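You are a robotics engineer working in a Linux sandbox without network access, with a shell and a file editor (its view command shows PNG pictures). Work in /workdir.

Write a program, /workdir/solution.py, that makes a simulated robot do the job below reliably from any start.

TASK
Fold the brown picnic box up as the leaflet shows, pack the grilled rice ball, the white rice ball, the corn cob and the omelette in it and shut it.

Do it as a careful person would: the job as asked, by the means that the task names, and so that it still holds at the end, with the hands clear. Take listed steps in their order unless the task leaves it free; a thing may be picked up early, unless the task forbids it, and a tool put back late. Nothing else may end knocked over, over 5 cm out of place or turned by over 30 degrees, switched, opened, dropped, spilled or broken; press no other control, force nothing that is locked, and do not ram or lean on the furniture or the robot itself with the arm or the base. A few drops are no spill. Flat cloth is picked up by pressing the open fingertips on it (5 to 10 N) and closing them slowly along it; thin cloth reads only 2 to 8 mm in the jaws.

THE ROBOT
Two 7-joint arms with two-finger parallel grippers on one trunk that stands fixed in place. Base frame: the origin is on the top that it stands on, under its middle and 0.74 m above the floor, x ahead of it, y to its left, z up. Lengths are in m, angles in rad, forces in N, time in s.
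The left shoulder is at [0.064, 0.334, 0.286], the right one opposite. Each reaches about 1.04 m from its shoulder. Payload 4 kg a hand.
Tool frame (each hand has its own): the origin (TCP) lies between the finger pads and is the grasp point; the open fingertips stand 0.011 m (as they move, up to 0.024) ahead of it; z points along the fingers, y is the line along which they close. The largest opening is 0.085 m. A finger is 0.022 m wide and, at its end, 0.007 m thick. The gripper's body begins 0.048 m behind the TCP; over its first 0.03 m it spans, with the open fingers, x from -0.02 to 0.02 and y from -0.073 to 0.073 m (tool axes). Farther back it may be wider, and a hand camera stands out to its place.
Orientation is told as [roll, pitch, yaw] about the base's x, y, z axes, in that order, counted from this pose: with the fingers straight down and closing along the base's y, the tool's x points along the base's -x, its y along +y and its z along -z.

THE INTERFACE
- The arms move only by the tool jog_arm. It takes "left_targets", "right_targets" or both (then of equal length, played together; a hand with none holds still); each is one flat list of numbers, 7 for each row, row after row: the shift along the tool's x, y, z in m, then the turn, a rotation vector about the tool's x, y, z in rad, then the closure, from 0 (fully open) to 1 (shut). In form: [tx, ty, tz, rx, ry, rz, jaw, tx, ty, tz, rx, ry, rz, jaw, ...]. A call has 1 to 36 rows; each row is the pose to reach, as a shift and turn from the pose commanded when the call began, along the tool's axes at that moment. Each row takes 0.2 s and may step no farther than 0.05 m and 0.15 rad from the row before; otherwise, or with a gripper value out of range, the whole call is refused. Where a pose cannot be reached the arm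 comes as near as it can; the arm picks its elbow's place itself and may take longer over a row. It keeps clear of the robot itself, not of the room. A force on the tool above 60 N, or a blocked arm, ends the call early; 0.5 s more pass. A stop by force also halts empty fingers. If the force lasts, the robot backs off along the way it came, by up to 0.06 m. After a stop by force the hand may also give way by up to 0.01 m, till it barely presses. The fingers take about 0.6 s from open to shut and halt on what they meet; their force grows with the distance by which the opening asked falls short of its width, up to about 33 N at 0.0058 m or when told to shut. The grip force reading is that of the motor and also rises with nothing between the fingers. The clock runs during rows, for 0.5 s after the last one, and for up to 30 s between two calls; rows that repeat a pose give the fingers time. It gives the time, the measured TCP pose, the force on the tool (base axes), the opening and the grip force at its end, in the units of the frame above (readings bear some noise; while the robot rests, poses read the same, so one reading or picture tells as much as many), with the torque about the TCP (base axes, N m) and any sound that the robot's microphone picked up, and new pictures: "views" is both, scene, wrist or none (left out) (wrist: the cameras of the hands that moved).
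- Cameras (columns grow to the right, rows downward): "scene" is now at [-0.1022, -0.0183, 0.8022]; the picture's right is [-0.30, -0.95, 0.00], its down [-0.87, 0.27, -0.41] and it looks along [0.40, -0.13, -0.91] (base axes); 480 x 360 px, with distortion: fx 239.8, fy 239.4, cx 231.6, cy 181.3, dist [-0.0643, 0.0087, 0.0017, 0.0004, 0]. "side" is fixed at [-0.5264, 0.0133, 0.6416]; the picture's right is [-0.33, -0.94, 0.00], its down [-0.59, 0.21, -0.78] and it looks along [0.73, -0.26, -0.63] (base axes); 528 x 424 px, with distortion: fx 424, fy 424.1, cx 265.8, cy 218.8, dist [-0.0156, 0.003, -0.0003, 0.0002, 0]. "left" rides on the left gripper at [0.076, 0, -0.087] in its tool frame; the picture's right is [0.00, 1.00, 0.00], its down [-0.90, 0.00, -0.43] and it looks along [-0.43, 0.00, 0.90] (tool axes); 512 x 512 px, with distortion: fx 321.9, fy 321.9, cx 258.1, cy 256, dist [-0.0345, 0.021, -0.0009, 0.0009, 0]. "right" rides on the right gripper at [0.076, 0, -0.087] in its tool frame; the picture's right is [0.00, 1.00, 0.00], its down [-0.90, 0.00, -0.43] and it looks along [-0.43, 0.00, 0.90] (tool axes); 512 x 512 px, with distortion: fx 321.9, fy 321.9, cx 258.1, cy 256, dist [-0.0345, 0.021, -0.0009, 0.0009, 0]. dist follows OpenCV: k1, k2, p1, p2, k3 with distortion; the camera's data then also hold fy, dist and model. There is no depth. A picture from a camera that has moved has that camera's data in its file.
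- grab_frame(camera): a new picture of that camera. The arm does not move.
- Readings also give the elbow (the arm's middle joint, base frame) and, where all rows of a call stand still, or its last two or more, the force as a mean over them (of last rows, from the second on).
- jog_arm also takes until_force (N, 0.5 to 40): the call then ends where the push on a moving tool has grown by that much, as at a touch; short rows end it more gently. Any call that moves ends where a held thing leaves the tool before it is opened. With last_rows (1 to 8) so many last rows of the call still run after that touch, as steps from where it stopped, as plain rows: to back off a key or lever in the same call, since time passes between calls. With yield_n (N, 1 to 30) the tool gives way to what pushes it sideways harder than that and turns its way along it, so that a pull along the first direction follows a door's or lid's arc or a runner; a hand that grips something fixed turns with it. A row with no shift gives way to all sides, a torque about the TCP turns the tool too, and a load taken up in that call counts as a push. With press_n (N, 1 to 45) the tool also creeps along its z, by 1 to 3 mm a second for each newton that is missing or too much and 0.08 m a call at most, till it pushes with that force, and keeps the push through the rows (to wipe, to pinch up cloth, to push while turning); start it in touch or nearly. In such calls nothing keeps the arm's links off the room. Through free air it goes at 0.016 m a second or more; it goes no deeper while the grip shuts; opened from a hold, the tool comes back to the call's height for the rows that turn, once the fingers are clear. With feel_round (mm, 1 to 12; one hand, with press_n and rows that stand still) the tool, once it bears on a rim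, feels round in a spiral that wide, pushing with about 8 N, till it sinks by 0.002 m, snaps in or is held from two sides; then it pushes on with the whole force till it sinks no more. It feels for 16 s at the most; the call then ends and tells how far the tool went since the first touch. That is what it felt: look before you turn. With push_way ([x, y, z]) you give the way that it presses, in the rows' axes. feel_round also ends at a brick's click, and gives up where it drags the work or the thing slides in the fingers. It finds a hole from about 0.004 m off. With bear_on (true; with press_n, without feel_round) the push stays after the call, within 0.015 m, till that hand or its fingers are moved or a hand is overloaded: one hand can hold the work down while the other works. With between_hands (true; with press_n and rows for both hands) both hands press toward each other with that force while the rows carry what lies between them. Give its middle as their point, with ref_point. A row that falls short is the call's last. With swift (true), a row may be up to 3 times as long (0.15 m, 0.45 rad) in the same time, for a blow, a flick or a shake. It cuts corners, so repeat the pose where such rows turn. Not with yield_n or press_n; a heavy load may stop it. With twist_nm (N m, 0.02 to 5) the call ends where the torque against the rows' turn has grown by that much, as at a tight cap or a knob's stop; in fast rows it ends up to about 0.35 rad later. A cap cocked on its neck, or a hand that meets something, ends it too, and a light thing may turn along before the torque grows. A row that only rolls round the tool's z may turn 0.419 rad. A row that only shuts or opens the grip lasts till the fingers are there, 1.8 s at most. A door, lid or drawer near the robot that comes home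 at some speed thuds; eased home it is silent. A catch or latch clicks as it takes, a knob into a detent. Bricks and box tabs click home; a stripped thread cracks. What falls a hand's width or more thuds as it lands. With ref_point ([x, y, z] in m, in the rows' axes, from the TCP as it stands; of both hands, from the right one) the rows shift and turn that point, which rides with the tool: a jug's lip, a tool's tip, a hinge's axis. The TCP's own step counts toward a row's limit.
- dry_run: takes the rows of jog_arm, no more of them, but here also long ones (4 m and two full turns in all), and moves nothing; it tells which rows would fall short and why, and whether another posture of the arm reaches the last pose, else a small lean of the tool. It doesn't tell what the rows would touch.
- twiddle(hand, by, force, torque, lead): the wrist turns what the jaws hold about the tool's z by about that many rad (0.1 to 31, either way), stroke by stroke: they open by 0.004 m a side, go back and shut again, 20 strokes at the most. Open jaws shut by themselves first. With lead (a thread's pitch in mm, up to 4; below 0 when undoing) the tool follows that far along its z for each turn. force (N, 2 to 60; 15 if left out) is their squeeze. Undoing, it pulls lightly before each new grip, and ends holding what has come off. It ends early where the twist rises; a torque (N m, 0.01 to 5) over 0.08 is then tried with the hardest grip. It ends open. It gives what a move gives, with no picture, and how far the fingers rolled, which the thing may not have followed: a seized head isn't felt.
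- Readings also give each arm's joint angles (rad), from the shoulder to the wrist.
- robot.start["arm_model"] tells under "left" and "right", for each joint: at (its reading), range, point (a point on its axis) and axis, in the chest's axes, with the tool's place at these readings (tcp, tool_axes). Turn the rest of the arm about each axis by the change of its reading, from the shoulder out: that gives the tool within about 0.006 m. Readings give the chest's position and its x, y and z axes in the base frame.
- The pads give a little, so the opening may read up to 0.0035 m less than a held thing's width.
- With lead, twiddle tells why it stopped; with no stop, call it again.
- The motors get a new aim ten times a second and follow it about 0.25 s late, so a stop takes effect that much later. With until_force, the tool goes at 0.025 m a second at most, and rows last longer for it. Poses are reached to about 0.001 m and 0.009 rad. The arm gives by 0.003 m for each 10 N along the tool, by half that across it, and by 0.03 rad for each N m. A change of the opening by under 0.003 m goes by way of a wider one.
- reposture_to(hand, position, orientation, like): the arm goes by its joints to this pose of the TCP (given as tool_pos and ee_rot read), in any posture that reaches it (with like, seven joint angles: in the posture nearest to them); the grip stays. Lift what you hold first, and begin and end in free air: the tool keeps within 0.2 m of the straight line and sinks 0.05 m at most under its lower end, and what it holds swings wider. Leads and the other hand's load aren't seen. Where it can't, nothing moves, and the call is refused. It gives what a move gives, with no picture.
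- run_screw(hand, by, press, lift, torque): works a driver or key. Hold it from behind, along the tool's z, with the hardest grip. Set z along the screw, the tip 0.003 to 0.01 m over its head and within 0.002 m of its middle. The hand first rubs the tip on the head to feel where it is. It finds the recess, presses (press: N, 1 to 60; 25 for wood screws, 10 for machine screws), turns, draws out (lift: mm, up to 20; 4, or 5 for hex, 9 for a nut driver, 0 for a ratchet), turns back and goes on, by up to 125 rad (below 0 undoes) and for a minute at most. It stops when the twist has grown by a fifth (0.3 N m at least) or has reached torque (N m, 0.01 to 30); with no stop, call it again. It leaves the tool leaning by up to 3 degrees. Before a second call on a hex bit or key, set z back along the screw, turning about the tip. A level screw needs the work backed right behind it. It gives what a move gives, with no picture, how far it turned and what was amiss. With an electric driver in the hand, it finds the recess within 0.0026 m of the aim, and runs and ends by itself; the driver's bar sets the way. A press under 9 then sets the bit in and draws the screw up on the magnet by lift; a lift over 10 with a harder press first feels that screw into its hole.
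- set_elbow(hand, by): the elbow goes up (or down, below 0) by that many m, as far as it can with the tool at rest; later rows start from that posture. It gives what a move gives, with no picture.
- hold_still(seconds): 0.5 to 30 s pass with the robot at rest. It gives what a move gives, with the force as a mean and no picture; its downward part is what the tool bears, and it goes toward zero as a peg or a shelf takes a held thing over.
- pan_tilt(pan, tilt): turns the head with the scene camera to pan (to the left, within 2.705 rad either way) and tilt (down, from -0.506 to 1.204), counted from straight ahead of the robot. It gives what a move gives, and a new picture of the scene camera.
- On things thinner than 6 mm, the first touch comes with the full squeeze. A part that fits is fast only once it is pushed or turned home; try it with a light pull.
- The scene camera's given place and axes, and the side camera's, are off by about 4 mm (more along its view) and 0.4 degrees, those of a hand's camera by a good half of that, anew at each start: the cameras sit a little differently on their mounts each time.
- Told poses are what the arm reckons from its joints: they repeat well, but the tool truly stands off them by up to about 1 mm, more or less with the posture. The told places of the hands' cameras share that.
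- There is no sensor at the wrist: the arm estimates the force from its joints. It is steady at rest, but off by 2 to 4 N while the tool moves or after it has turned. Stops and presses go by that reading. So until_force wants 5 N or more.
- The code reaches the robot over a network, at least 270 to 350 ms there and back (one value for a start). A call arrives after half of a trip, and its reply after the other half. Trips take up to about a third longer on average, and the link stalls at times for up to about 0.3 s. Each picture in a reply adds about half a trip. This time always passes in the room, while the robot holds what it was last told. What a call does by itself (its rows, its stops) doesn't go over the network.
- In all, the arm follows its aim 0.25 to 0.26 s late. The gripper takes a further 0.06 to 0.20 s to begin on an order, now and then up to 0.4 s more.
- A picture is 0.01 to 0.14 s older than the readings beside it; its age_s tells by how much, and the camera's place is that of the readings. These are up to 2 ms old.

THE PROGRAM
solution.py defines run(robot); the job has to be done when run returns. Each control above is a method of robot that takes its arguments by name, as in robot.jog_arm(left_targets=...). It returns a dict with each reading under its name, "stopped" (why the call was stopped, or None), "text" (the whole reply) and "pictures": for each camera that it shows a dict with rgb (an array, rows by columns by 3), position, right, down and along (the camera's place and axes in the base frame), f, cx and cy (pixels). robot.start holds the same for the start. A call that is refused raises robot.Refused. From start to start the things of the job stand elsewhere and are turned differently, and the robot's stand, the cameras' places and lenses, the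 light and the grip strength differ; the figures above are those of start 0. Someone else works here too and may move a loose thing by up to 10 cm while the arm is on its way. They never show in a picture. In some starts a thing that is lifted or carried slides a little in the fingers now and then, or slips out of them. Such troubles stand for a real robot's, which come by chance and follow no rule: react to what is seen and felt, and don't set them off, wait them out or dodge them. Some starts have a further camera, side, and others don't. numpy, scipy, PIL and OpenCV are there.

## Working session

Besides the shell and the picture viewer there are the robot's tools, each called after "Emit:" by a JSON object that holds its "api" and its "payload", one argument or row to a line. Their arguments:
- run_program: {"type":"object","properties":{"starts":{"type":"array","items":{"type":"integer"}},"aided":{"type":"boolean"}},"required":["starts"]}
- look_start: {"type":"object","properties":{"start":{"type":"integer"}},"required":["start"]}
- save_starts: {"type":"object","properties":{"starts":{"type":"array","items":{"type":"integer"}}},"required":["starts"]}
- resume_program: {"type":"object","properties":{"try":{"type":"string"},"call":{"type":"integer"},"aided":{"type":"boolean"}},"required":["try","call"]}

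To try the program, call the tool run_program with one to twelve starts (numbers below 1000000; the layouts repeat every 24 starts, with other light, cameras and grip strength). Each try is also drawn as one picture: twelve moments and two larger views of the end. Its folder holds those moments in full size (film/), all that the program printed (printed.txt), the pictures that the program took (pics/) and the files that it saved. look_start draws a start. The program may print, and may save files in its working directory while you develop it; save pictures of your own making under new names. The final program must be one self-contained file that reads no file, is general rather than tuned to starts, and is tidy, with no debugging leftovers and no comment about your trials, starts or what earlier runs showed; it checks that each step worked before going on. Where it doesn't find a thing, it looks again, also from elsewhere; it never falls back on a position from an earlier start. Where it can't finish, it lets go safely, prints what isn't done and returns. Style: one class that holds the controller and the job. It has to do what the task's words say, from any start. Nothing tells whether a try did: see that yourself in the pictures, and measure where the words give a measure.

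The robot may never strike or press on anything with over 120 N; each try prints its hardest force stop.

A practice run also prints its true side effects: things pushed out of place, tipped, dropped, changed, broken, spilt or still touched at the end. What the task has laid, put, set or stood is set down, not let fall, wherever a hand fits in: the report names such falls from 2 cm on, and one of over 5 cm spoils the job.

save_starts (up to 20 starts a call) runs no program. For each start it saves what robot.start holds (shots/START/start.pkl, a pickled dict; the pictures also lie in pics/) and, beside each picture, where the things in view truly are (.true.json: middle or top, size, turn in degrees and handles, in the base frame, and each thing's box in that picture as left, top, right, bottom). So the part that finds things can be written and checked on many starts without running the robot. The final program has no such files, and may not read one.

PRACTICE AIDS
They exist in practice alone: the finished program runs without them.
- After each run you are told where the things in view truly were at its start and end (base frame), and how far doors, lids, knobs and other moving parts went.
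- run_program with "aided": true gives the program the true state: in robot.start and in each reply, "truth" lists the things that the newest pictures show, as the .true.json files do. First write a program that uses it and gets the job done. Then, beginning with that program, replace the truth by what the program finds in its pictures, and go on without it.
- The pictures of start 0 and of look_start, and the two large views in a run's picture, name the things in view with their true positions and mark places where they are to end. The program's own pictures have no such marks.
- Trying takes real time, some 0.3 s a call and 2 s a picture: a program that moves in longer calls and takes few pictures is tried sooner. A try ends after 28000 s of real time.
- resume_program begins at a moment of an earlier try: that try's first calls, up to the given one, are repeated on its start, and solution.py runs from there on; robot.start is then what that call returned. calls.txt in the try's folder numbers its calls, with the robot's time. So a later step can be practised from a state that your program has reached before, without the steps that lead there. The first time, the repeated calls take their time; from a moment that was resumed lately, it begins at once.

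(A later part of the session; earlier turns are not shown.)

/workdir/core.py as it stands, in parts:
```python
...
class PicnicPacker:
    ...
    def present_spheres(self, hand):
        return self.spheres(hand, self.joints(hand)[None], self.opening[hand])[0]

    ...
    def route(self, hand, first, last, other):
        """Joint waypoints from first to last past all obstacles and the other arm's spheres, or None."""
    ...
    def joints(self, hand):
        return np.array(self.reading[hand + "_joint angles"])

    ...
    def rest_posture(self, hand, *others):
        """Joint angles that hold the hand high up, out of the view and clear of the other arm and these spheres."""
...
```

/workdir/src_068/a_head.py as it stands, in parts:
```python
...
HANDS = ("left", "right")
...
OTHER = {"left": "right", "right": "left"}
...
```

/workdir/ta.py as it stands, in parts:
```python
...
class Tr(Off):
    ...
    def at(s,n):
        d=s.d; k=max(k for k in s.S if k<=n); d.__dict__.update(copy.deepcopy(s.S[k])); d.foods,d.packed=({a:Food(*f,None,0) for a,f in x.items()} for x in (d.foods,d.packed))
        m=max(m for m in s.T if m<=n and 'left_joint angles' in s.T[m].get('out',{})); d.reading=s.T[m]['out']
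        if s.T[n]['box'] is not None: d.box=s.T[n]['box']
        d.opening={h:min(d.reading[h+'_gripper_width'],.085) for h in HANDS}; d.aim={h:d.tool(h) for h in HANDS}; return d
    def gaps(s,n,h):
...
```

```bash
cd /workdir && export OMP_NUM_THREADS=1 OPENBLAS_NUM_THREADS=1 && python3 t35.py '06[57]*' 2 8; grep -n "def stands_right" -B22 -A14 src/*.py | cut -d- -f3- | cut -c1-140; grep -n "RESTS" -A6 src/a_head.py | head -20
```

```text
065_16 L0  | 3,15 w43/3 F2,-0! | 2,12 w42/2 F2,0 | 2,9 w34/1 F3,2 | 2,7 w28/1 F3,1 | 2,8 w9/19 F2,5 | 12,6 w30/0 F-0,1
065_17 L-14  | 1,21 w42/1 F0,2! | 2,16 w42/1 F3,3 | 2,12 w35/1 F3,2 | 1,8 w28/2 F3,-0 | 1,10 w9/25 F4,3 | 12,9 w30/0 F-0,1
065_19 L-14  | 1,16 w42/0 F-1,2! | 2,15 w43/1 F-2,3 | 0,13 w34/1 F1,3! | 1,13 w34/1 F1,2 | -0,9 w26/3 F-2,0 | 1,10 w9/22 F-3,3
065_20 L-27  | 3,19 w45/3 F-4,-1! | 2,18 w43/2 F-6,1 | -0,16 w34/1 F-1,-0! | 0,15 w34/1 F-2,-1 | 1,12 w27/1 F-0,1 | 4,13 w14/18 F-3,3
065_21 L-27  set_opening
065_21 L-14  | 2,16 w43/2 F-3,2 | 1,14 w34/2 F-1,2 | 0,10 w27/2 F-0,-1! | 1,11 w27/1 F2,0 | 1,11 w9/21 F2,4 | 11,10 w30/0 F-0,-2
065_23 L0  | 2,14 w42/1 F-1,5 | 2,11 w34/2 F-3,3 | 2,8 w27/2 F-4,1 | 1,8 w9/31 F0,5 | 12,7 w30/0 F-1,1 | -6,55 w0/36 F1,5 click
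065_28 L14  | 3,15 w44/5 F-3,-1 | 2,14 w32/3 F-4,1 | 2,11 w28/2 F-3,3 | 1,12 w9/24 F0,5 | 10,10 w30/0 F-1,1 | -7,57 w0/25 F-1,1 click
065_31 L-14  | 3,16 w41/2 F-1,6 | 4,14 w37/1 F4,4! | 3,13 w35/2 F2,4 | 2,11 w26/3 F-3,5 | -0,12 w9/19 F6,10 | 12,9 w30/0 F2,2
065_31 L-14  | 2,15 w43/1 F-3,1 | 2,13 w34/1 F-2,2 | 2,10 w27/1 F-1,1 | 2,10 w10/22 F0,4 | 12,10 w30/0 F2,2 | -6,57 w0/31 F-0,2
065_35 L0  | 0,14 w42/1 F-0,-0! | 2,13 w42/0 F-0,2 | 1,11 w32/2 F1,3 | 1,8 w26/3 F-2,2 | 0,10 w9/28 F4,6 | 11,8 w30/0 F-1,1
065_42 L0  | 2,12 w42/2 F1,1 | 2,11 w35/1 F1,3 | 2,8 w28/2 F1,1 | 2,9 w9/25 F4,4 | 12,8 w30/0 F-1,2 | -5,55 w0/28 F-2,1 click
065_56 L-14  | 2,17 w42/1 F-2,2! | 2,15 w42/1 F-1,4 | 1,13 w33/1 F1,3 | 1,10 w26/2 F1,5 | 0,11 w9/21 F3,8 | 11,10 w30/0 F1,2
065_70 L-14  | 2,16 w43/2 F-4,4 | 1,14 w35/3 F-3,4 | 2,11 w28/4 F-5,5 | 2,11 w9/30 F-5,4 | 10,10 w30/0 F-1,0 | -7,57 w0/29 F1,2 click
067_101 L0  | 2,14 w42/3 F-0,3 | 1,11 w34/2 F-0,-1 | 2,7 w26/4 F-1,-0 | 2,7 w18/15 F8,4 | 1,8 w9/17 F3,1 | 11,7 w30/0 F1,-2
067_102 L-0  | 2,13 w43/1 F-2,2 | 1,10 w34/1 F0,-1 | 2,8 w28/2 F-2,-2! | 1,8 w28/2 F-4,0 | -1,9 w9/30 F1,4 | 12,7 w30/0 F-1,-2
067_105 L0  | 2,13 w42/2 F-3,6 | 2,11 w35/2 F-4,3 | 2,8 w28/3 F-5,4 | 2,9 w9/23 F-2,6 | 11,7 w30/0 F-2,2 | -6,55 w0/23 F0,7 click
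067_106 L0  | 2,17 w42/0 F-0,1! | 4,14 w46/2 F1,1! free_hands
067_106 L0  | 2,13 w43/3 F-1,2 | 2,12 w34/2 F-0,0! | 2,12 w34/2 F-1,3 | 2,9 w27/3 F-3,3 | -1,9 w9/29 F5,2 | 11,7 w30/0 F0,-1
067_108 L-14  | 2,16 w45/1 F-2,1! | 1,14 w43/1 F-2,1 | 1,12 w36/0 F-0,1 | 0,10 w26/2 F-2,2 | -1,11 w9/15 F3,7 | 10,9 w30/0 F-1,1
067_109 L0  | 1,13 w41/2 F-1,4 | 1,11 w33/2 F1,2 | 2,8 w26/3 F-0,4 | 1,9 w9/21 F4,6 | 11,8 w30/0 F2,1 | -5,55 w0/30 F3,4 click
067_110 L-13  | 9,17 w55/16 F-0,0! | 7,15 w51/28 F-5,2 set_opening
067_110 L0  | 8,21 w49/25 F-7,20 set_opening
067_110 L0  | 10,12 w50/19 F-8,3 set_opening
067_110 L-14  | 7,20 w47/21 F-6,16 set_opening
067_110 L-0  | 1,13 w42/2 F-3,2 | 2,11 w35/2 F-4,2 | 1,9 w27/2 F-1,-1! | 1,9 w27/2 F-1,1 | 1,7 w9/28 F-0,-1 | 11,8 w30/1 F1,1
067_111 L-0  | 1,14 w41/2 F-1,5 | 2,11 w34/1 F-1,4 | 2,9 w27/3 F-2,6 | 2,10 w9/28 F1,4 | 12,7 w30/0 F0,1 | -6,55 w0/29 F2,2 click
067_96 L-14  | 2,16 w42/1 F1,-1! | 1,15 w42/1 F-0,1 | 1,13 w34/1 F3,-0 | 2,10 w28/3 F-1,-2 | 1,11 w9/24 F3,3 | 11,10 w30/0 F2,-2
067_97 L-14  | 5,22 w55/13 F0,1 | 9,15 w53/20 F-3,2 set_opening
067_97 L-14  | 2,16 w42/3 F-4,5 | 1,13 w35/3 F-3,4 | 2,10 w28/3 F-2,4 | 2,11 w19/17 F6,5 | 2,11 w18/16 F5,5 | 1,9 w28/2 F-2,2
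067_98 L-27  | 4,18 w43/2 F-0,-1! | 4,18 w42/1 F1,1 | 3,15 w35/2 F-1,-1 | 3,14 w26/3 F-1,3 | 2,14 w10/30 F2,4 | 13,12 w30/0 F-0,-0
067_99 L-14  | 4,16 w45/1 F2,1! | 3,15 w42/1 F2,0 | 2,14 w33/1 F-2,-1 | 2,10 w27/1 F2,-1 | 1,11 w9/21 F5,5 | 12,10 w30/0 F0,-3


def evidence(edges, reach=EDGE_REACH):
    """The log odds that the edges are there, against their being matched by chance."""
    chance = np.clip(edges.likeness.mean(1) * (1 + (reach + edges.grain / 2) / (edges.grain + .0002) / 2), .15, .7)
    return np.log(0.35 + 0.65 * matched(edges, reach) / chance).sum()


def crease_chains(name):
    """The chains of creases that a fold bends; the first is the one that it is about."""
    if name in FRONT:
        return [(("front",), ("ridge", "inner"))]
    if name in ("back", "lid"):
        return [(("back",), ("lid",)), (("flap",),)]
    return [((other,),) for other, panel in PANELS.items() if name in (other, panel.parent)]


def slopes_of(angles, chain):
    """The direction of each link of a chain: the sum of the crease angles up to it."""
    return np.cumsum([sum(angles.get(name, 0) for name in link) for link in chain])


src/b_sight.py:258:def stands_right(name, angles):
    slopes = slopes_of(angles, crease_chains(name)[0])
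    return all(low < slope < high for slope, (low, high) in zip(slopes, RESTS[name.split()[-1]]))


def likely_angles(views, box, angles, chain):
    """The three unlike states in which a chain of panels fits the views best; the creases of a link bend alike."""
    steps = np.degrees([0.01 / np.ptp(PANELS[link[-1]].outline @ PANELS[link[-1]].out) for link in chain])
    names = [name for name in PANELS if name in sum(chain, ()) or (PANELS[name].parent,) == chain[-1] == ("lid",)]

    def state(slopes):
        links = zip(chain, np.diff(slopes, prepend=0))
        return {**angles, **{name: bend / len(link) for link, bend in links for name in link}}

    def score(slopes, reach):
122:RESTS = {"side": [(70, 102)], "ear": [(76, 135)], "inner": [(32, 100), (122, 285)], "front": [(82, 98), (255, 285)],
123-         "wing": [(88, 135)], "flap": [(85, 135)], "back": [(15, 100), (20, 110)], "lid": [(80, 98), (176, 190)]}
124-# The stages come in this order; the steps within a stage may come in any.
125-STAGES = (SIDES, EARS, ("inner",), ("front",), ("right wing", "left wing", "flap"), ("back",), FOODS, ("lid",))
126-# The corners of that part of the floor which the wings and the flap leave free, and where a food lies in each.
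127-CORNERS = np.array([[x, y, CARD] for y in (.07, -.06) for x in (-.064, .064)])
128-SLOTS = CORNERS - np.sign(CORNERS) * [.027, .027, 0]
```

```bash
cd /workdir && export OMP_NUM_THREADS=1 OPENBLAS_NUM_THREADS=1; for r in runs/06[578]_start*; do echo -n "$(basename $r | sed s/start//):$(grep -o 'click' $r/log.txt | wc -l) "; done; echo; for s in 124 137 139 143; do echo == $s; awk '/ LID /{p=1} p' runs/068_start$s/log.txt | grep -vE " (grb|wrb|cc|omele) |table\(" | cut -c1-330; done
```

```text
065_16:2 065_17:2 065_19:2 065_20:2 065_21:2 065_23:2 065_28:2 065_31:2 065_35:2 065_42:2 065_56:2 065_70:2 067_101:2 067_102:2 067_105:2 067_106:2 067_108:2 067_109:2 067_110:0 067_111:2 067_96:2 067_97:2 067_98:2 067_99:2 068_120:2 068_121:2 068_124:2 068_126:2 068_127:2 068_129:0 068_134:2 068_135:2 068_137:2 068_139:2 068_141:0 068_143:2 
== 124
#437 LID 1.0 r(-0,302)z(0.5,-0.0)x(-0.0,-1.0) l(0,-117)z(-0.3,0.2)x(-0.7,-0.7) at(368.1,-402.9,138.1) t2127
#450   r54 FIRM slr m0.77 s102 d1.1 moved(0,0,0.0) err(-1,1,-0.1) 
#450 FORCED MISS
#480   r55 loose sr m0.71 s31 d2.8 [47,101 m0.75 l10] [88 m0.75 l2] / rsr m0.64 s71 d2.0 [50,101 m0.65 l60] [53 m0.68 l25] moved(-2,-2,0.6) err(-2,2,0.2) back=49 lid=52
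#480 TROUBLE the lid has not stayed folded
#483 LID 1.0 r(-0,126)z(0.2,0.0)x(-0.0,-1.0) l(0,-117)z(-0.3,0.2)x(-0.7,-0.7) at(370.5,-402.4,138.7) t2355
#493   r56 FIRM slr m0.79 s129 d1.2 moved(0,-0,-0.0) err(-1,2,0.2) 
#519   r57 loose  moved(0,-0,0.0) err(26,216,-8.3) 
#519 TROUBLE the leaflet has been moved
#521 SURVEY
#539   r58 loose lrssss m0.38 s24 d2.4 [92,182 m0.38 l15] [88 m0.38 l21] / rlrssss m0.52 s106 d2.2 [93,180 m0.51 l131] [88 m0.51 l63] moved(1,-200,97.9) err(-2,18,89.9) back=52 flap=51 lid=54
#544 END real 2813
== 137
#519 LID 0.8 l(0,304)z(-0.5,-0.0)x(0.0,1.0) r(0,-117)z(-0.3,0.2)x(-0.7,-0.7) at(236.1,109.5,-8.1) t2883
#529   r59 FIRM slr m0.80 s107 d1.2 moved(-0,0,0.0) err(0,-0,-0.3) 
#529 FORCED MISS
#563   r60 loose s m0.78 s24 d3.6 [45,101 m0.81 l2] [44 m0.86 l7] / ls m0.66 s67 d3.0 [43,101 m0.72 l31] [47 m0.77 l61] moved(5,9,13.3) err(2,0,0.0) back=49 lid=52
#563 TROUBLE the lid has not stayed folded
#566 LID 0.9 l(0,128)z(-0.2,0.0)x(0.0,1.0) r(0,-111)z(-0.2,0.3)x(1.0,0.0) at(242.6,117.8,5.2) t3071
#575   r61 FIRM slr m0.83 s172 d1.0 moved(-0,-1,-0.1) err(1,-0,0.0) 
#618   r62 loose s m0.42 s-14 d5.4 [90,180 m0.42 l8] [88 m0.42 l12] / ls m0.31 s-46 d3.6 [89,179 m0.31 l22] [88 m0.31 l10] / lls m0.13 s-165 d4.6 [90,180 m0.13 l20] [63 m0.15 l2] / rlls m0.14 s-208 d4.4 [90,180 m0.14 l51] [81 m0.16 l7] moved(0,0,0.0) err(-9,209,4.0) back=52 lid=54
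#618 TROUBLE the box cannot be made out
#621 SURVEY
#638   r63 loose lrssss m0.60 s80 d2.0 [92,180 m0.59 l86] [79 m0.60 l9] moved(-5,-212,85.5) err(1,-3,89.6) back=52 flap=50 lid=54
#643 END real 3581
== 139
#483 LID 0.9 r(-0,294)z(0.5,-0.0)x(-0.0,-1.0) l(0,-117)z(-0.3,0.2)x(-0.7,-0.7) at(291.3,-365.0,127.5) t2488
#495   r60 FIRM slr m0.72 s62 d1.2 moved(-0,-0,0.1) err(-0,1,-0.2) 
#495 FORCED MISS
#524   r61 loose sr m0.72 s24 d3.4 [53,99 m0.75 l25] [88 m0.75 l1] / rsr m0.67 s57 d2.7 [53,100 m0.62 l37] [53 m0.66 l31] moved(0,-1,0.4) err(0,1,0.1) back=49 lid=52
#524 TROUBLE the lid has not stayed folded
#527 LID 0.9 r(-0,126)z(0.5,-0.0)x(-0.0,-1.0) l(0,-117)z(-0.3,0.2)x(0.7,-0.7) at(292.5,-363.6,128.0) t2674
#539   r62 FIRM slr m0.75 s103 d1.2 moved(0,-0,-0.0) err(0,1,0.1) 
#569   r63 loose sr m0.53 s6 d3.3 [88,107 m0.64 l78] [88 m0.64 l6] / rsr m0.48 s14 d2.2 [76,107 m0.61 l85] [90 m0.61 l14] moved(0,-90,1.5) err(1,18,0.0) back=52 flap=54 lid=54
#569 TROUBLE the lid has not stayed folded
#572 SHIFT 4 to (307.5,-377.6,129.5) t2892
#577 TROUBLE the right hand met something (stopped in row 3 (right hand): the force on the tool changed by as much as was asked; the commanded pose now lies on the row's line, as far along as the tool got) 577:STOP  the force on the tool changed by as muc
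#581 SURVEY
#598   r64 loose lrssss m0.58 s180 d1.7 moved(1,3,-0.5) err(1,17,-0.0) back=51 flap=54 lid=53
#601 SHIFT 3 to (305.2,-336.8,129.1) t3074
#605 TROUBLE the right hand met something (stopped in row 3 (right hand): the force on the tool changed by as much as was asked; the commanded pose now lies on the row's line, as far along as the tool got) 605:STOP  the force on the tool changed by as muc
#609 SURVEY
#628   r66 loose lrssss m0.61 s160 d2.1 moved(1,4,-1.1) err(1,18,-0.6) back=51 flap=54 lid=53
#631 SHIFT 6 to (343.2,-325.0,92.0) t3302
#636 TROUBLE the right hand met something (stopped in row 3 (right hand): the force on the tool changed by as much as was asked; the commanded pose now lies on the row's line, as far along as the tool got) 636:STOP  the force on the tool changed by as muc
#643 END real 3332
== 143
#572 LID 0.8 r(-0,300)z(0.2,-0.0)x(-0.0,-1.0) l(-0,-111)z(0.2,0.3)x(1.0,-0.0) at(227.9,-174.5,-114.1) t2983
#585   r62 FIRM slr m0.72 s126 d1.2 moved(0,-0,0.0) err(0,0,0.3) inner=100 ridge=79 rfe=90
#585 FORCED MISS
#617   r63 loose sl m0.67 s30 d2.7 [54,106 m0.75 l42] [48 m0.78 l15] / rsl m0.65 s88 d2.1 [54,106 m0.72 l58] [24 m0.74 l22] moved(-39,-62,-24.5) err(0,1,0.2) back=52 inner=100 lid=54 ridge=79
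#617 TROUBLE the lid has not stayed folded
#620 LID 1.1 r(-0,109)z(0.2,0.0)x(-0.0,-1.0) l(-0,-117)z(0.5,0.0)x(-0.6,0.7) at(187.4,-113.4,-138.6) t3191
#630   r64 FIRM slr m0.73 s178 d1.1 moved(-0,-0,0.0) err(0,1,0.1) inner=100 ridge=79 rfe=90
#638 TROUBLE the right hand was stopped (stopped in row 12 (right hand): the force on the tool passed its limit at 69 N (the readings are from after the stop); the commanded pose is now the measured one) 638:STOP  the force on the tool passed its limit 
#642 SURVEY
#663   r65 loose lrssss m0.60 s104 d2.4 [40,107 m0.64 l98] [23 m0.71 l60] / rlrssss m0.60 s150 d2.1 [54,105 m0.65 l130] [24 m0.72 l57] moved(-5,-74,4.3) err(-0,1,0.0) back=52 inner=99 lid=54 ridge=80 rfe=90
#667 SHIFT 4 to (184.3,-137.8,-150.3) t3609
#675   r67 FIRM sr m0.83 s64 d1.1 moved(-0,-0,-0.0) err(-0,1,-0.1) inner=99 ridge=80 rfe=90
#680   r68 FIRM sr m0.76 s84 d1.2 moved(-0,-0,0.0) err(-1,1,0.0) inner=99 ridge=80 rfe=90
#680 LID 0.7 l(-0,111)z(0.0,0.0)x(-0.0,-1.0) r(-0,-117)z(0.5,0.0)x(-0.6,0.7) at(184.8,-137.4,-150.4) t3664
#693   r69 FIRM slr m0.70 s145 d1.2 moved(0,-0,0.1) err(-0,1,-0.0) inner=99 ridge=80 rfe=90
#696 TROUBLE there is no clear way for the arms
#702 SURVEY
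#726   r70 loose lrssss m0.56 s90 d2.1 [42,108 m0.67 l106] [25 m0.69 l98] / rlrssss m0.60 s163 d1.8 [52,106 m0.67 l134] [24 m0.71 l61] moved(-0,-13,-0.1) err(-0,1,0.1) back=52 inner=99 lid=54 ridge=80 rfe=90
#729 LID 0.8 l(0,110)z(0.0,0.0)x(-0.0,-1.0) r(-0,-117)z(0.3,0.2)x(0.7,-0.7) at(178.4,-125.8,-150.4) t3948
#743   r72 FIRM slr m0.60 s82 d1.3 moved(0,0,-0.0) err(0,1,0.0) inner=99 ridge=80 rfe=90
#754 TROUBLE the left hand was stopped (stopped in row 12 (left hand): the force on the tool passed its limit at 67 N (the readings are from after the stop); the commanded pose is now the measured one) 754:STOP  the force on the tool passed its limit 
#758 SURVEY
#778   r73 loose lrssss m0.57 s75 d2.2 [53,106 m0.69 l191] [25 m0.73 l66] / rlrssss m0.57 s113 d2.3 [52,106 m0.69 l256] [25 m0.71 l53] moved(-1,-61,1.3) err(-0,0,0.1) back=52 inner=99 lid=54 ridge=80
#781 SHIFT 4 to (233.6,-114.3,-133.1) t4268
#793   r75 FIRM sl m0.76 s94 d1.1 moved(0,0,-0.0) err(0,1,0.2) inner=100 ridge=80 rfe=90
#798   r76 FIRM sl m0.74 s82 d1.1 moved(-0,-0,0.1) err(1,1,0.1) inner=99 ridge=80 rfe=90
#798 LID 0.6 r(-0,110)z(0.0,0.0)x(-0.0,-1.0) l(-0,-111)z(0.3,0.2)x(-1.0,0.0) at(233.7,-114.7,-133.1) t4320
#808   r77 FIRM slr m0.79 s166 d1.1 moved(-0,0,0.0) err(0,1,0.1) inner=99 ridge=80 rfe=90
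#838   r78 loose sl m0.56 s27 d3.2 [116,175 m0.62 l1] [88 m0.62 l12] / lsl m0.56 s90 d2.4 [90,180 m0.56 l27] [88 m0.56 l14] moved(-2,-79,-1.6) err(2,30,-0.1) back=51 flap=24 inner=98 lid=54 ridge=81
#841 END real 4482
```

```bash
cd /workdir && export OMP_NUM_THREADS=1 OPENBLAS_NUM_THREADS=1 && for s in 120 121 126 127 134 135; do awk '/ LID /{p=1} p' runs/068_start$s/log.txt | grep -E "LID|loose"| cut -c1-230; done; python3 tb.py 068_start124 449-478 492-518 | grep -v repo
```

```text
#498 LID 0.7 l(-0,299)z(0.0,0.0)x(-0.0,-1.0) r(-0,-110)z(-0.0,0.3)x(-1.0,0.0) at(-275.9,142.6,88.4) t3718
#561   r59 loose s m0.80 s33 d3.2 [89,179 m0.80 l3] [88 m0.80 l22] / ls m0.81 s152 d2.6 [88,180 m0.84 l159] [88 m0.84 l5] moved(2,-0,0.7) err(0,-1,-0.2) back=88 lid=92
#434 LID 0.8 l(0,300)z(-0.2,0.0)x(-0.0,-1.0) r(-0,-111)z(0.2,0.3)x(-1.0,0.0) at(334.3,-246.0,69.5) t2122
#476   r53 loose sr m0.86 s42 d3.1 [90,180 m0.86 l5] [88 m0.86 l18] / rsr m0.88 s173 d2.1 [89,180 m0.88 l179] [88 m0.88 l12] moved(-2,1,0.3) err(-2,0,0.1) back=88 lid=92
#458 LID 0.7 r(-0,300)z(0.2,-0.0)x(-0.0,-1.0) l(-0,-117)z(0.5,0.3)x(0.1,-1.0) at(232.5,164.9,-173.7) t2515
#503   r51 loose sl m0.73 s21 d3.7 [85,176 m0.79 l3] [88 m0.79 l7] / lsl m0.83 s157 d2.4 [90,181 m0.83 l86] [88 m0.83 l9] moved(-1,-1,-0.5) err(-0,-0,0.2) back=88 lid=92
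#750 LID 1.5 l(0,302)z(-0.5,-0.0)x(0.0,1.0) r(-0,-116)z(0.3,0.5)x(0.6,0.6) at(58.7,544.1,57.9) t4414
#803   r84 loose sl m0.83 s44 d3.1 [90,180 m0.83 l0] [88 m0.83 l8] / lsl m0.88 s188 d1.8 [90,180 m0.88 l194] [88 m0.88 l1] moved(1,1,2.4) err(0,2,-0.0) back=88 lid=92
#612 LID 0.8 l(-0,300)z(0.2,0.0)x(-0.0,-1.0) r(-0,-117)z(0.2,0.3)x(0.7,-0.7) at(104.4,141.5,73.0) t3701
#671   r71 loose s m0.85 s18 d4.8 [87,174 m0.76 l27] [88 m0.76 l7] / ls m0.89 s145 d2.5 [90,180 m0.89 l151] [88 m0.89 l11] moved(-0,-1,-0.2) err(-0,3,0.0) back=88 lid=92
#452 LID 0.7 l(0,302)z(-0.2,-0.0)x(-0.0,-1.0) r(0,-111)z(-0.2,0.3)x(-1.0,-0.0) at(339.2,-245.2,62.4) t2427
#495   r55 loose sr m0.83 s43 d3.0 [91,194 m0.81 l20] [88 m0.81 l14] / rsr m0.86 s188 d2.1 [89,180 m0.86 l194] [88 m0.86 l23] moved(0,3,0.3) err(-0,1,-0.1) back=88 lid=92
449 grab_frame back=34 flap=51 front=90 inner=87 lw=99 ridge=93 (0.6,-0.7,0.1)
450 grab_frame back=34 flap=51 front=90 inner=87 lw=99 ridge=93 (0.6,-0.7,0.1)
451 jog_ l play t1168  | l 1,-102,31 F -1,-1,-0 | r -0,302,169 F -1,0,-2  
452 jog_ r play t1173  | l 0,-103,32 F -1,-1,0 | r 0,26,161 F 0,1,-1  
453 jog_ l shut_lid t1175  | l 0,-118,87 F 0,-1,-1 | r 0,26,161 F 1,1,-2  
457 jog_ r play t1185  | l 381,-383,516 F 0,-0,1 | r -0,-35,101 F -2,-0,-0  
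462 jog_ l play t1197  | l 41,32,79 F -0,-3,0 | r 0,-35,102 F -0,2,-2  
463 jog_ r play t1201  | l 41,32,79 F 0,-3,1 | r -0,-107,126 F 0,1,-2  
464 jog_ rl shut_lid t1204  | l 40,24,67 F -0,-3,-0 | r 0,-108,126 F 0,1,-2  
465 jog_ rl shut_lid t1206  | l 40,24,58 F 2,-5,8 | r -0,-108,126 F 1,1,-3  
466 jog_ r play t1207  | l 40,24,58 F 2,-4,8 | r -0,-102,126 F -0,0,-1  
467 hold  shut_lid t1220  | l 39,24,57 F 1,-4,8 | r -0,-102,126 F 0,2,-3  
468 jog_ l lift t1222  | l 40,21,102 F -0,-2,-0 | r -0,-102,126 F 1,1,-2  
475 grab_frame back=49 flap=51 lw=99 lid=52 rw=99 (0.4,-3.4,0.9)
476 grab_frame back=49 flap=51 lw=99 lid=52 rw=99 (0.4,-3.4,0.9)
492 grab_frame back=49 flap=51 front=90 inner=87 lw=99 lid=52 ridge=92 (1.8,-1.9,-0.2)
493 grab_frame back=49 flap=51 front=90 inner=87 lw=99 lid=52 ridge=92 (1.8,-1.9,-0.2)
494 jog_ l play t1296  | l -0,-102,32 F -1,-1,1 | r -0,126,252 F -1,1,-1  
495 jog_ r play t1301  | l -2,-110,32 F 1,-8,1 | r -1,31,168 F 1,14,19  
496 jog_ l shut_lid t1303  | l -0,-116,86 F 0,-0,0 | r -0,25,161 F -1,3,2  
500 jog_ r play t1314  | l 379,-384,516 F 1,0,0 | r -1,-35,104 F 1,6,6  
505 jog_ l play t1326  | l 40,34,80 F -0,-2,-0 | r 0,-35,101 F 1,3,1  
506 jog_ r play t1330  | l 40,33,80 F -0,-2,0 | r 0,-78,76 F 0,-0,-1  
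507 jog_ rl shut_lid t1332  | l 40,24,66 F 0,-2,1 | r 0,-79,59 F 1,1,-1  
508 jog_ rl shut_lid t1334  | l 40,22,51 F -0,-3,-0 | r 0,-98,62 F -0,4,0  
509 jog_ r play t1335  | l 40,22,51 F -0,-4,-0 | r 0,-103,126 F 1,1,-0  
510 hold  shut_lid t1348  | l 40,22,51 F -0,-3,-0 | r 1,-102,126 F -0,1,-1  
511 jog_ l lift t1350  | l 40,23,101 F 1,-4,0 | r 1,-102,126 F 0,1,-0  
518 grab_frame flap=51 (5.5,-217.5,8.3)
```

```bash
cd /workdir && export OMP_NUM_THREADS=1 OPENBLAS_NUM_THREADS=1; grep -vE " (grb|wrb|cc|omele) |table\(|FIRM" runs/068_start129/log.txt | cut -c1-200 | tail -42; cat ta.py plot.py
```

```text
#0 SURVEY
#15   r0 loose lrssss m0.73 s351 d1.8 moved(2,4,-0.9) err(-3,2,-0.1) 
#25 layout 9
#25 SHIFT 15 to (-276.6,-381.2,145.1) t478
#37   r5 loose sl m0.80 s107 d2.2 moved(-26,-26,2.2) err(-0,2,-0.1) 
#49   r7 loose sl m0.76 s89 d2.6 moved(-13,-52,5.5) err(-0,2,-0.1) 
#49 RS 2.0 l(157,-35)z(0.3,-0.0)x(1.0,-0.0) r(-55,-35)z(0.4,0.6)x(0.1,-0.8) at(-81.6,-220.2,150.6) t584
#72   r9 loose slr m0.72 s198 d1.9 [83 m0.72 l109] [-44 m0.72 l25] [-43 m0.72 l63] moved(1,-2,-0.4) err(2,2,-0.3) rs=83
#72 SHIFT 6 to (-193.6,-288.0,110.2) t692
#88 LS 1.4 r(-157,0)z(-0.1,-0.2)x(-1.0,0.0) l(55,35)z(-0.0,0.7)x(1.0,-0.0) at(-193.2,-288.5,110.1) t755
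#112   r13 loose slr m0.76 s191 d1.8 [84 m0.78 l84] [-42 m0.78 l27] [-43 m0.78 l18] moved(4,-6,0.6) err(0,-1,-0.1) ls=83
#112 LBE 0.2 r(-147,118)z(0.0,-0.2)x(0.0,1.0) l(35,-170)z(0.0,0.0)x(0.7,-0.7) at(-188.6,-281.6,110.9) t846
#128   r15 loose slr m0.76 s190 d1.5 [88 m0.78 l20] moved(2,-2,0.1) err(-1,-2,-0.2) lbe=90
#128 RFE 0.3 l(147,-125)z(-0.0,-0.2)x(-0.0,1.0) r(10,190)z(0.0,0.0)x(-1.0,-0.0) at(-186.8,-279.3,110.9) t900
#156   r17 loose slr m0.77 s161 d1.5 [91 m0.77 l16] moved(-1,-1,-0.1) err(-0,0,-0.2) rfe=90
#156 RBE 0.8 r(147,119)z(-0.0,-0.5)x(-0.0,0.9) l(-35,-40)z(-0.3,-0.2)x(-0.7,0.7) at(-185.6,-280.2,110.8) t994
#173   r19 loose slr m0.73 s179 d1.6 [90 m0.73 l16] moved(2,-3,0.7) err(-1,-0,-0.3) rbe=89
#173 SHIFT 5 to (-281.1,-347.9,87.5) t1073
#188 LFE 0.4 r(-147,-125)z(0.0,-0.2)x(-0.0,-1.0) l(35,115)z(-0.3,-0.0)x(-0.0,-1.0) at(-281.2,-348.1,87.4) t1133
#208   r23 loose slr m0.67 s147 d1.4 [90 m0.67 l8] moved(5,-3,0.7) err(0,-1,0.4) lfe=90
#208 SHIFT 5 to (-236.1,-427.1,56.3) t1253
#209 TROUBLE there is no clear way for the arms
#215 SHIFT 5 to (-264.1,-371.1,56.3) t1366
#216 TROUBLE there is no clear way for the arms
#222 SHIFT 6 to (-320.1,-357.1,52.3) t1486
#223 TROUBLE there is no clear way for the arms
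#229 SHIFT 6 to (-278.1,-371.1,52.3) t1594
#230 TROUBLE there is no clear way for the arms
#236 SHIFT 6 to (-404.1,-301.1,60.3) t1677
#237 TROUBLE there is no clear way for the arms
#243 END real 1797
from pv import *
class Tr(Off):
    def __init__(s,run):
        super().__init__(run); s.T={t['n']:t for t in pickle.load(open(f'runs/{run}/trace.pkl','rb'))}; s.S=pickle.load(open(f'runs/{run}/states.pkl','rb'))
    def at(s,n):
        d=s.d; k=max(k for k in s.S if k<=n); d.__dict__.update(copy.deepcopy(s.S[k])); d.foods,d.packed=({a:Food(*f,None,0) for a,f in x.items()} for x in (d.foods,d.packed))
        m=max(m for m in s.T if m<=n and 'left_joint angles' in s.T[m].get('out',{})); d.reading=s.T[m]['out']
        if s.T[n]['box'] is not None: d.box=s.T[n]['box']
        d.opening={h:min(d.reading[h+'_gripper_width'],.085) for h in HANDS}; d.aim={h:d.tool(h) for h in HANDS}; return d
    def gaps(s,n,h):
        d=s.at(n); sp=d.present_spheres(h); B=d.surroundings(); names=['table','bracket','head','pole','wall','counter','things','shelf']; G=[]
        for i,b in enumerate(B):
            g=block_gap(sp[:,None],[b]); G.append((g.min(),names[i] if i<len(names) else f'b{i}',g.argmin()))
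        for nm,b in zip(PANELS,panel_blocks(d.box,d.angles)):
            g=block_gap(sp[:,None],[b]); G.append((g.min(),nm,g.argmin()))
        for nm,o in (('other',d.present_spheres(OTHER[h])),('ocol',d.column(OTHER[h]))):
            g=sphere_gap(sp[:,None],o); G.append((g.min(),nm+str(sphere_gap(o[:,None],sp).argmin()),g.argmin()))
        g=sphere_gap(sp[:-11,None],d.column(h)); G.append((g.min(),'owncol',g.argmin()))
        return ' '.join(f"{nm}:{g*1000:.0f}@{k}" for g,nm,k in sorted(G)[:3])
    def show(s,a,b,h):
        for n in range(a,b+1):
            t=s.T[n]; o=t.get('out',{})
            if h+'_tool_pos' not in o:
                if 'out' not in t: print(n,t['k'],'REFUSED',t['a'].get('hand'),np.round(t['a'].get('like',0),2))
                continue
            print(n,t['k'][:4],t['a'].get('hand',''.join(k[0] for k in t['a'] if 'targets' in k))[:1],t['who'][1][:9],np.round(o[h+'_tool_pos'],3),'F',np.round(o[h+'_ft_force']),'w%.0f'%(o[h+'_gripper_width']*1e3),s.gaps(n,h),(o.get('stopped') or '')[:20], ('dq%.2f'%np.abs(np.array(t['a']['like'])-o[t['a']['hand']+'_joint angles']).max()) if 'like' in t['a'] else '')
if __name__=='__main__':
    import sys; X=Tr(sys.argv[1])
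    for r in sys.argv[3:]: X.show(*map(int,r.split('-')),sys.argv[2])
from lib import *
from mont import mont
import cv2
def draw(L, boxes=(), S=330, label=''):
    T=flat_pose(*L['table']); Ti=np.linalg.inv(T)
    im=np.full((int(.9*S),int(1.36*S),3),255,np.uint8)
    def px(p):
        p=placed(Ti,np.atleast_2d(p)); return np.stack([(.68-p[:,1])*S,(.45-p[:,0])*S],-1).round().astype(np.int32)
    def rect(F,a,b,c,th=1): cv2.polylines(im,[px(placed(F,[[a[0],a[1],0],[b[0],a[1],0],[b[0],b[1],0],[a[0],b[1],0]]))],True,c,th)
    rect(T,(-.35,-.6),(.35,.6),(0,150,0))
    rect(flat_pose(*L['leaflet']),(-.21,0),(.21,.19),(200,0,0))
    rect(flat_pose(*L['board']),(-.05,-.16),(.05,.16),(0,150,200),2)
    for p in ((.064,.334,0),(.064,-.334,0)): cv2.circle(im,tuple(px(p)[0].tolist()),int(.05*S),(0,0,0),2)
    rect(np.eye(4),(-.1,-.03),(.075,.03),(0,0,0)); rect(np.eye(4),(-.042,-.042),(.042,.042),(0,0,0),2)
    for B,ang,c in [(flat_pose(*L['box']),{},(40,80,140))]+list(boxes):
        fr=panel_frames(ang)
        for n,p in PANELS.items(): cv2.polylines(im,[px(placed(B@fr[n],p.outline))],True,c,1)
    cv2.putText(im,label,(3,14),0,.5,(0,0,255),1)
    return im
if __name__=='__main__':
    cv2.imwrite('v/a.png',mont([draw(LAY[i],label=str(i),S=300) for i in range(24)],4))
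```

View /workdir/runs/068_start129/film.png

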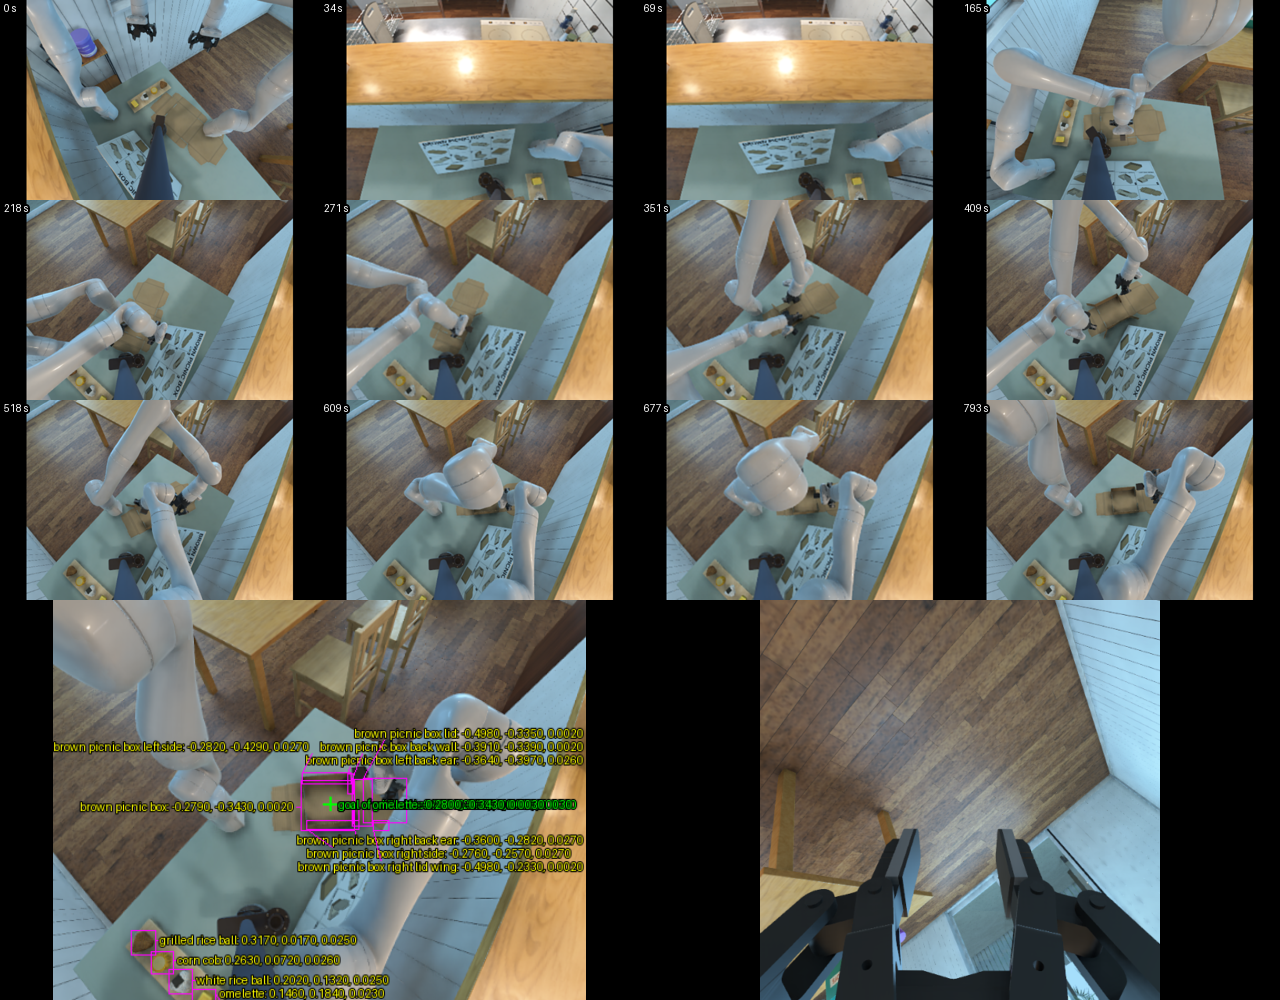

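```bash
cd /workdir && export OMP_NUM_THREADS=1 OPENBLAS_NUM_THREADS=1 && python3 ta.py 068_start129 left 206-216 | cut -c1-170; cat > t36.py <<'E'
from ta import *; import time
X=Tr('068_start129'); d=X.at(209)
print(d.arms['left']['range'].T, d.arms['left']['signs'], d.joints('left'), d.joints('right'))
for h in HANDS:
    g=d.rest_posture(h); t=time.time(); w=d.route(h,d.joints(h),g,d.present_spheres(OTHER[h])[None]); print(h,g,w and len(w),time.time()-t)
for n in range(1,209):
    t=X.T[n]
    if t['k']=='reposture_to' and t['a']['hand']=='left': print(n,np.round(t['a']['like'],2), 'out' in t and X.gaps(n,'left'))
E
python3 t36.py | cut -c1-150 | awk 'NR<6 || NR>12'; grep -n "def joint_span" -A5 src/a_head.py; grep -n "def post_blocks" -A9 src/a_head.py
```

```text
209 jog_ r set_openi [-0.388 -0.292  0.126] F [-0. -0.  0.] w0 right back ear:53@1 right side:63@1 b8:69@18  
210 jog_ l free_hand [-0.388 -0.291  0.127] F [-0.  0. -0.] w0 right back ear:55@1 right side:64@1 b8:70@18  
211 jog_ l set_openi [-0.388 -0.291  0.128] F [-0.  0. -0.] w16 right back ear:57@1 right side:62@1 b8:70@18  
212 jog_ l lift [-0.388 -0.292  0.178] F [-0.  0. -0.] w16 pole:59@22 b8:76@18 other23:79@26  
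213 jog_ r free_hand [-0.388 -0.292  0.177] F [-0.  0. -0.] w16 pole:59@22 b8:76@18 other23:83@26  
214 jog_ r set_openi [-0.388 -0.292  0.177] F [-1.  0.  0.] w16 pole:59@22 b8:76@18 other23:83@26  
215 jog_ r lift [-0.388 -0.292  0.177] F [-0.  0.  0.] w16 pole:59@22 b8:76@18 b9:100@7  
216 jog_ r set_openi [-0.388 -0.292  0.177] F [-1.  0.  1.] w16 pole:59@22 b8:76@18 b9:101@7  
[[-3.054 -2.199 -3.054  0.035 -3.054 -2.042 -3.054]
 [ 3.054  2.199  3.054  2.531  3.054  2.042  3.054]] [-1.  1.  1.  1.  1.  1.  1.] [ 2.463  1.168  0.771  0.632 -0.565  1.216 -2.021] [-0.6   -0.78   
left [-0.2   -0.3    0.     1.5    0.     1.4   -2.021] 4 3.974727153778076
right [-0.6  -0.3   0.    1.5   0.    1.4   1.99] 2 0.0059356689453125
305:def joint_span(first, last):
306-    """About how far the parts of an arm move between two postures."""
307-    return np.linalg.norm((first - last) * JOINT_LEVER, axis=-1)
308-
309-
310-def crowding(gap):
250:def post_blocks():
251-    """The post that carries the scene camera, with its bracket and its head."""
252-    return [block(np.eye(4), (-.1, -.03, .05), (.075, .03, .1)), block(np.eye(4), (-.25, -.09, .7), (-.07, .09, .9)),
253-            block(pose((0, 0, .06), turn(EY, -13)), (-.016, -.016, 0), (.016, .016, .72))]
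254-
255-
256-def food_block(food, frame=np.eye(4)):
257-    middle, size, yaw = cv2.minAreaRect(food.outline.astype(np.float32))
258-    return frame @ food.frame @ pose((*middle, food.height / 2), turn(EZ, yaw)), np.array([*size, food.height]) / 2
259-Traceback (most recent call last):
  File "/workdir/t36.py", line 8, in <module>
    if t['k']=='reposture_to' and t['a']['hand']=='left': print(n,np.round(t['a']['like'],2), 'out' in t and X.gaps(n,'left'))
                                                                                                             ~~~~~~^^^^^^^^^^
  File "/workdir/ta.py", line 11, in gaps
    d=s.at(n); sp=d.present_spheres(h); B=d.surroundings(); names=['table','bracket','head','pole','wall','counter','things','shelf']; G=[]
  File "/workdir/ta.py", line 6, in at
    d=s.d; k=max(k for k in s.S if k<=n); d.__dict__.update(copy.deepcopy(s.S[k])); d.foods,d.packed=({a:Food(*f,None,0) for a,f in x.items()} for x in (d.foods,d.packed))
             ~~~^^^^^^^^^^^^^^^^^^^^^^^^
ValueError: max() iterable argument is empty
```

```bash
cd /workdir && export OMP_NUM_THREADS=1 OPENBLAS_NUM_THREADS=1 && cat > t36.py <<'E'
from ta import *; import time
X=Tr('068_start129')
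for n in (209,216,237,243):
    d=X.at(n); h='left'; res=[]
    g=d.rest_posture(h); t=time.time()
    for k in range(5): w=d.route(h,d.joints(h),g,d.present_spheres(OTHER[h])[None]); res.append(w and len(w)); W=w or globals().get('W')
    print(n,d.joints('left'),d.joints('right'),g,res,time.time()-t)
print(np.array(W))
for n in range(49,209):
    t=X.T[n]
    if t['k']=='reposture_to' and t['a']['hand']=='left': print(n,np.round(t['a']['like'],2), 'out' in t and X.gaps(n,'left'))
E
python3 t36.py | cut -c1-230; grep -n JOINT_LEVER src/a_head.py | head -1
```

```text
209 [ 2.463  1.168  0.771  0.632 -0.565  1.216 -2.021] [-0.6   -0.78   1.876  2.19   0.7    1.03   1.99 ] [-0.2   -0.3    0.     1.5    0.     1.4   -2.021] [4, None, None, None, None] 20.369070529937744
216 [ 2.429  1.134  0.771  0.508 -0.545  1.346 -2.051] [-0.689 -0.698  1.738  2.122  0.571  1.162  2.065] [-0.2   -0.3    0.     1.5    0.     1.4   -2.051] [None, None, None, None, None] 18.93751859664917
237 [ 2.285  1.161  0.871  0.03  -0.672  1.693 -2.168] [-0.904 -0.531  1.419  1.799  0.332  1.592  2.199] [-0.2   -0.3    0.     1.5    0.     1.4   -2.168] [None, None, None, None, None] 18.29718017578125
243 [ 2.286  1.143  0.962  0.026 -0.763  1.707 -2.166] [-0.541 -0.298  0.028  1.497  0.026  1.403  2.175] [-0.2   -0.3    0.     1.5    0.     1.4   -2.166] [7, None, None, None, None] 19.806516408920288
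[[ 2.286  1.143  0.962  0.026 -0.763  1.707 -2.166]
 [ 2.6    0.597 -0.037  1.375  0.352  1.891 -2.147]
 [ 2.299  0.069 -0.426  1.67   0.24   1.163 -1.996]
 [ 2.086 -0.125 -0.374  1.743 -0.136  1.161 -1.912]
 [ 2.09  -0.42   0.127  1.892 -0.406  1.416 -2.392]
 [ 0.973 -0.274  0.301  1.491 -0.231  1.65  -2.178]
 [-0.2   -0.3    0.     1.5    0.     1.4   -2.166]]
54 [ 1.4   0.97 -1.02  1.51  0.59  1.05  1.2 ] pole:51@25 b8:56@0 b9:64@13
76 [ 1.41  0.94 -1.05  1.56  0.87  1.17 -0.55] right side:32@0 pole:33@25 right front ear:47@0
90 [ 1.42  1.07 -1.09  1.36  0.65  1.02  0.89] right side:46@1 b8:57@0 pole:72@24
91 [ 1.31  1.08 -1.01  1.5   0.4   0.63  1.76] right side:38@0 b8:51@0 right back ear:56@1
92 [ 1.19  1.1  -0.94  1.65  0.16  0.25  2.63] right side:43@0 right front ear:55@6 ocol6:59@27
113 [ 1.19  1.02 -1.06  1.54  0.55  0.81  2.64] right side:38@0 right front ear:48@0 other17:67@27
114 [ 1.25  0.97 -1.02  1.47  0.86  1.19  2.74] ocol4:64@6 other17:67@12 pole:73@13
130 [ 1.3   0.6  -0.48  1.59  0.74  1.2   2.19] ocol6:72@14 pole:103@16 other17:109@12
131 [1.37 0.27 0.06 1.7  0.65 1.2  1.64] counter:130@17 head:131@23 shelf:168@17
132 [ 1.57 -0.    0.03  1.57  0.73  1.35  1.53] head:79@27 counter:111@17 pole:137@27
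133 [ 1.78 -0.28 -0.01  1.44  0.81  1.51  1.41] head:61@27 things:97@22 counter:98@17
134 [ 1.98 -0.45 -0.25  1.33  0.69  1.5   1.64] head:41@13 things:91@22 counter:97@17
135 [ 2.18 -0.63 -0.49  1.22  0.57  1.49  1.86] shelf:58@19 things:92@25 wall:95@22
136 [ 2.24 -0.45 -0.39  1.51  0.4   1.37  1.63] head:55@7 things:74@16 pole:92@1
137 [ 2.3  -0.27 -0.3   1.8   0.22  1.25  1.41] things:83@16 pole:93@14 head:98@12
138 [ 2.35 -0.05 -0.32  1.77  0.77  1.07  1.39] pole:39@14 head:61@12 things:77@27
139 [ 2.44  0.25 -0.13  1.62  0.91  1.11  1.34] head:41@26 pole:78@6 things:97@27
140 [2.51 0.48 0.26 1.59 0.41 1.16 1.31] pole:37@25 head:40@23 b8:60@13
141 [ 2.57  0.7   0.65  1.57 -0.09  1.2   1.28] pole:26@24 bracket:46@0 b9:52@13
142 [ 2.64  0.92  1.05  1.54 -0.59  1.25  1.26] right front ear:41@1 pole:46@24 bracket:59@0
158 [ 2.39  1.07  0.92  1.07 -0.54  1.15  0.32] pole:30@23 left side:56@1 other7:65@15
178 [ 2.47  1.05  0.94  1.11 -0.58  1.44  1.09] right side:32@0 pole:40@23 right front ear:46@1
191 [ 2.4   1.17  0.8   0.62 -0.85  1.45  0.21] pole:45@22 right side:51@1 right back ear:52@1
192 [ 2.46  1.23  0.84  0.57 -0.65  1.24 -2.02] right back ear:42@1 right side:57@1 b8:63@19
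37:JOINT_LEVER = np.array([.6, .7, .45, .5, .3, .33, .12])
```

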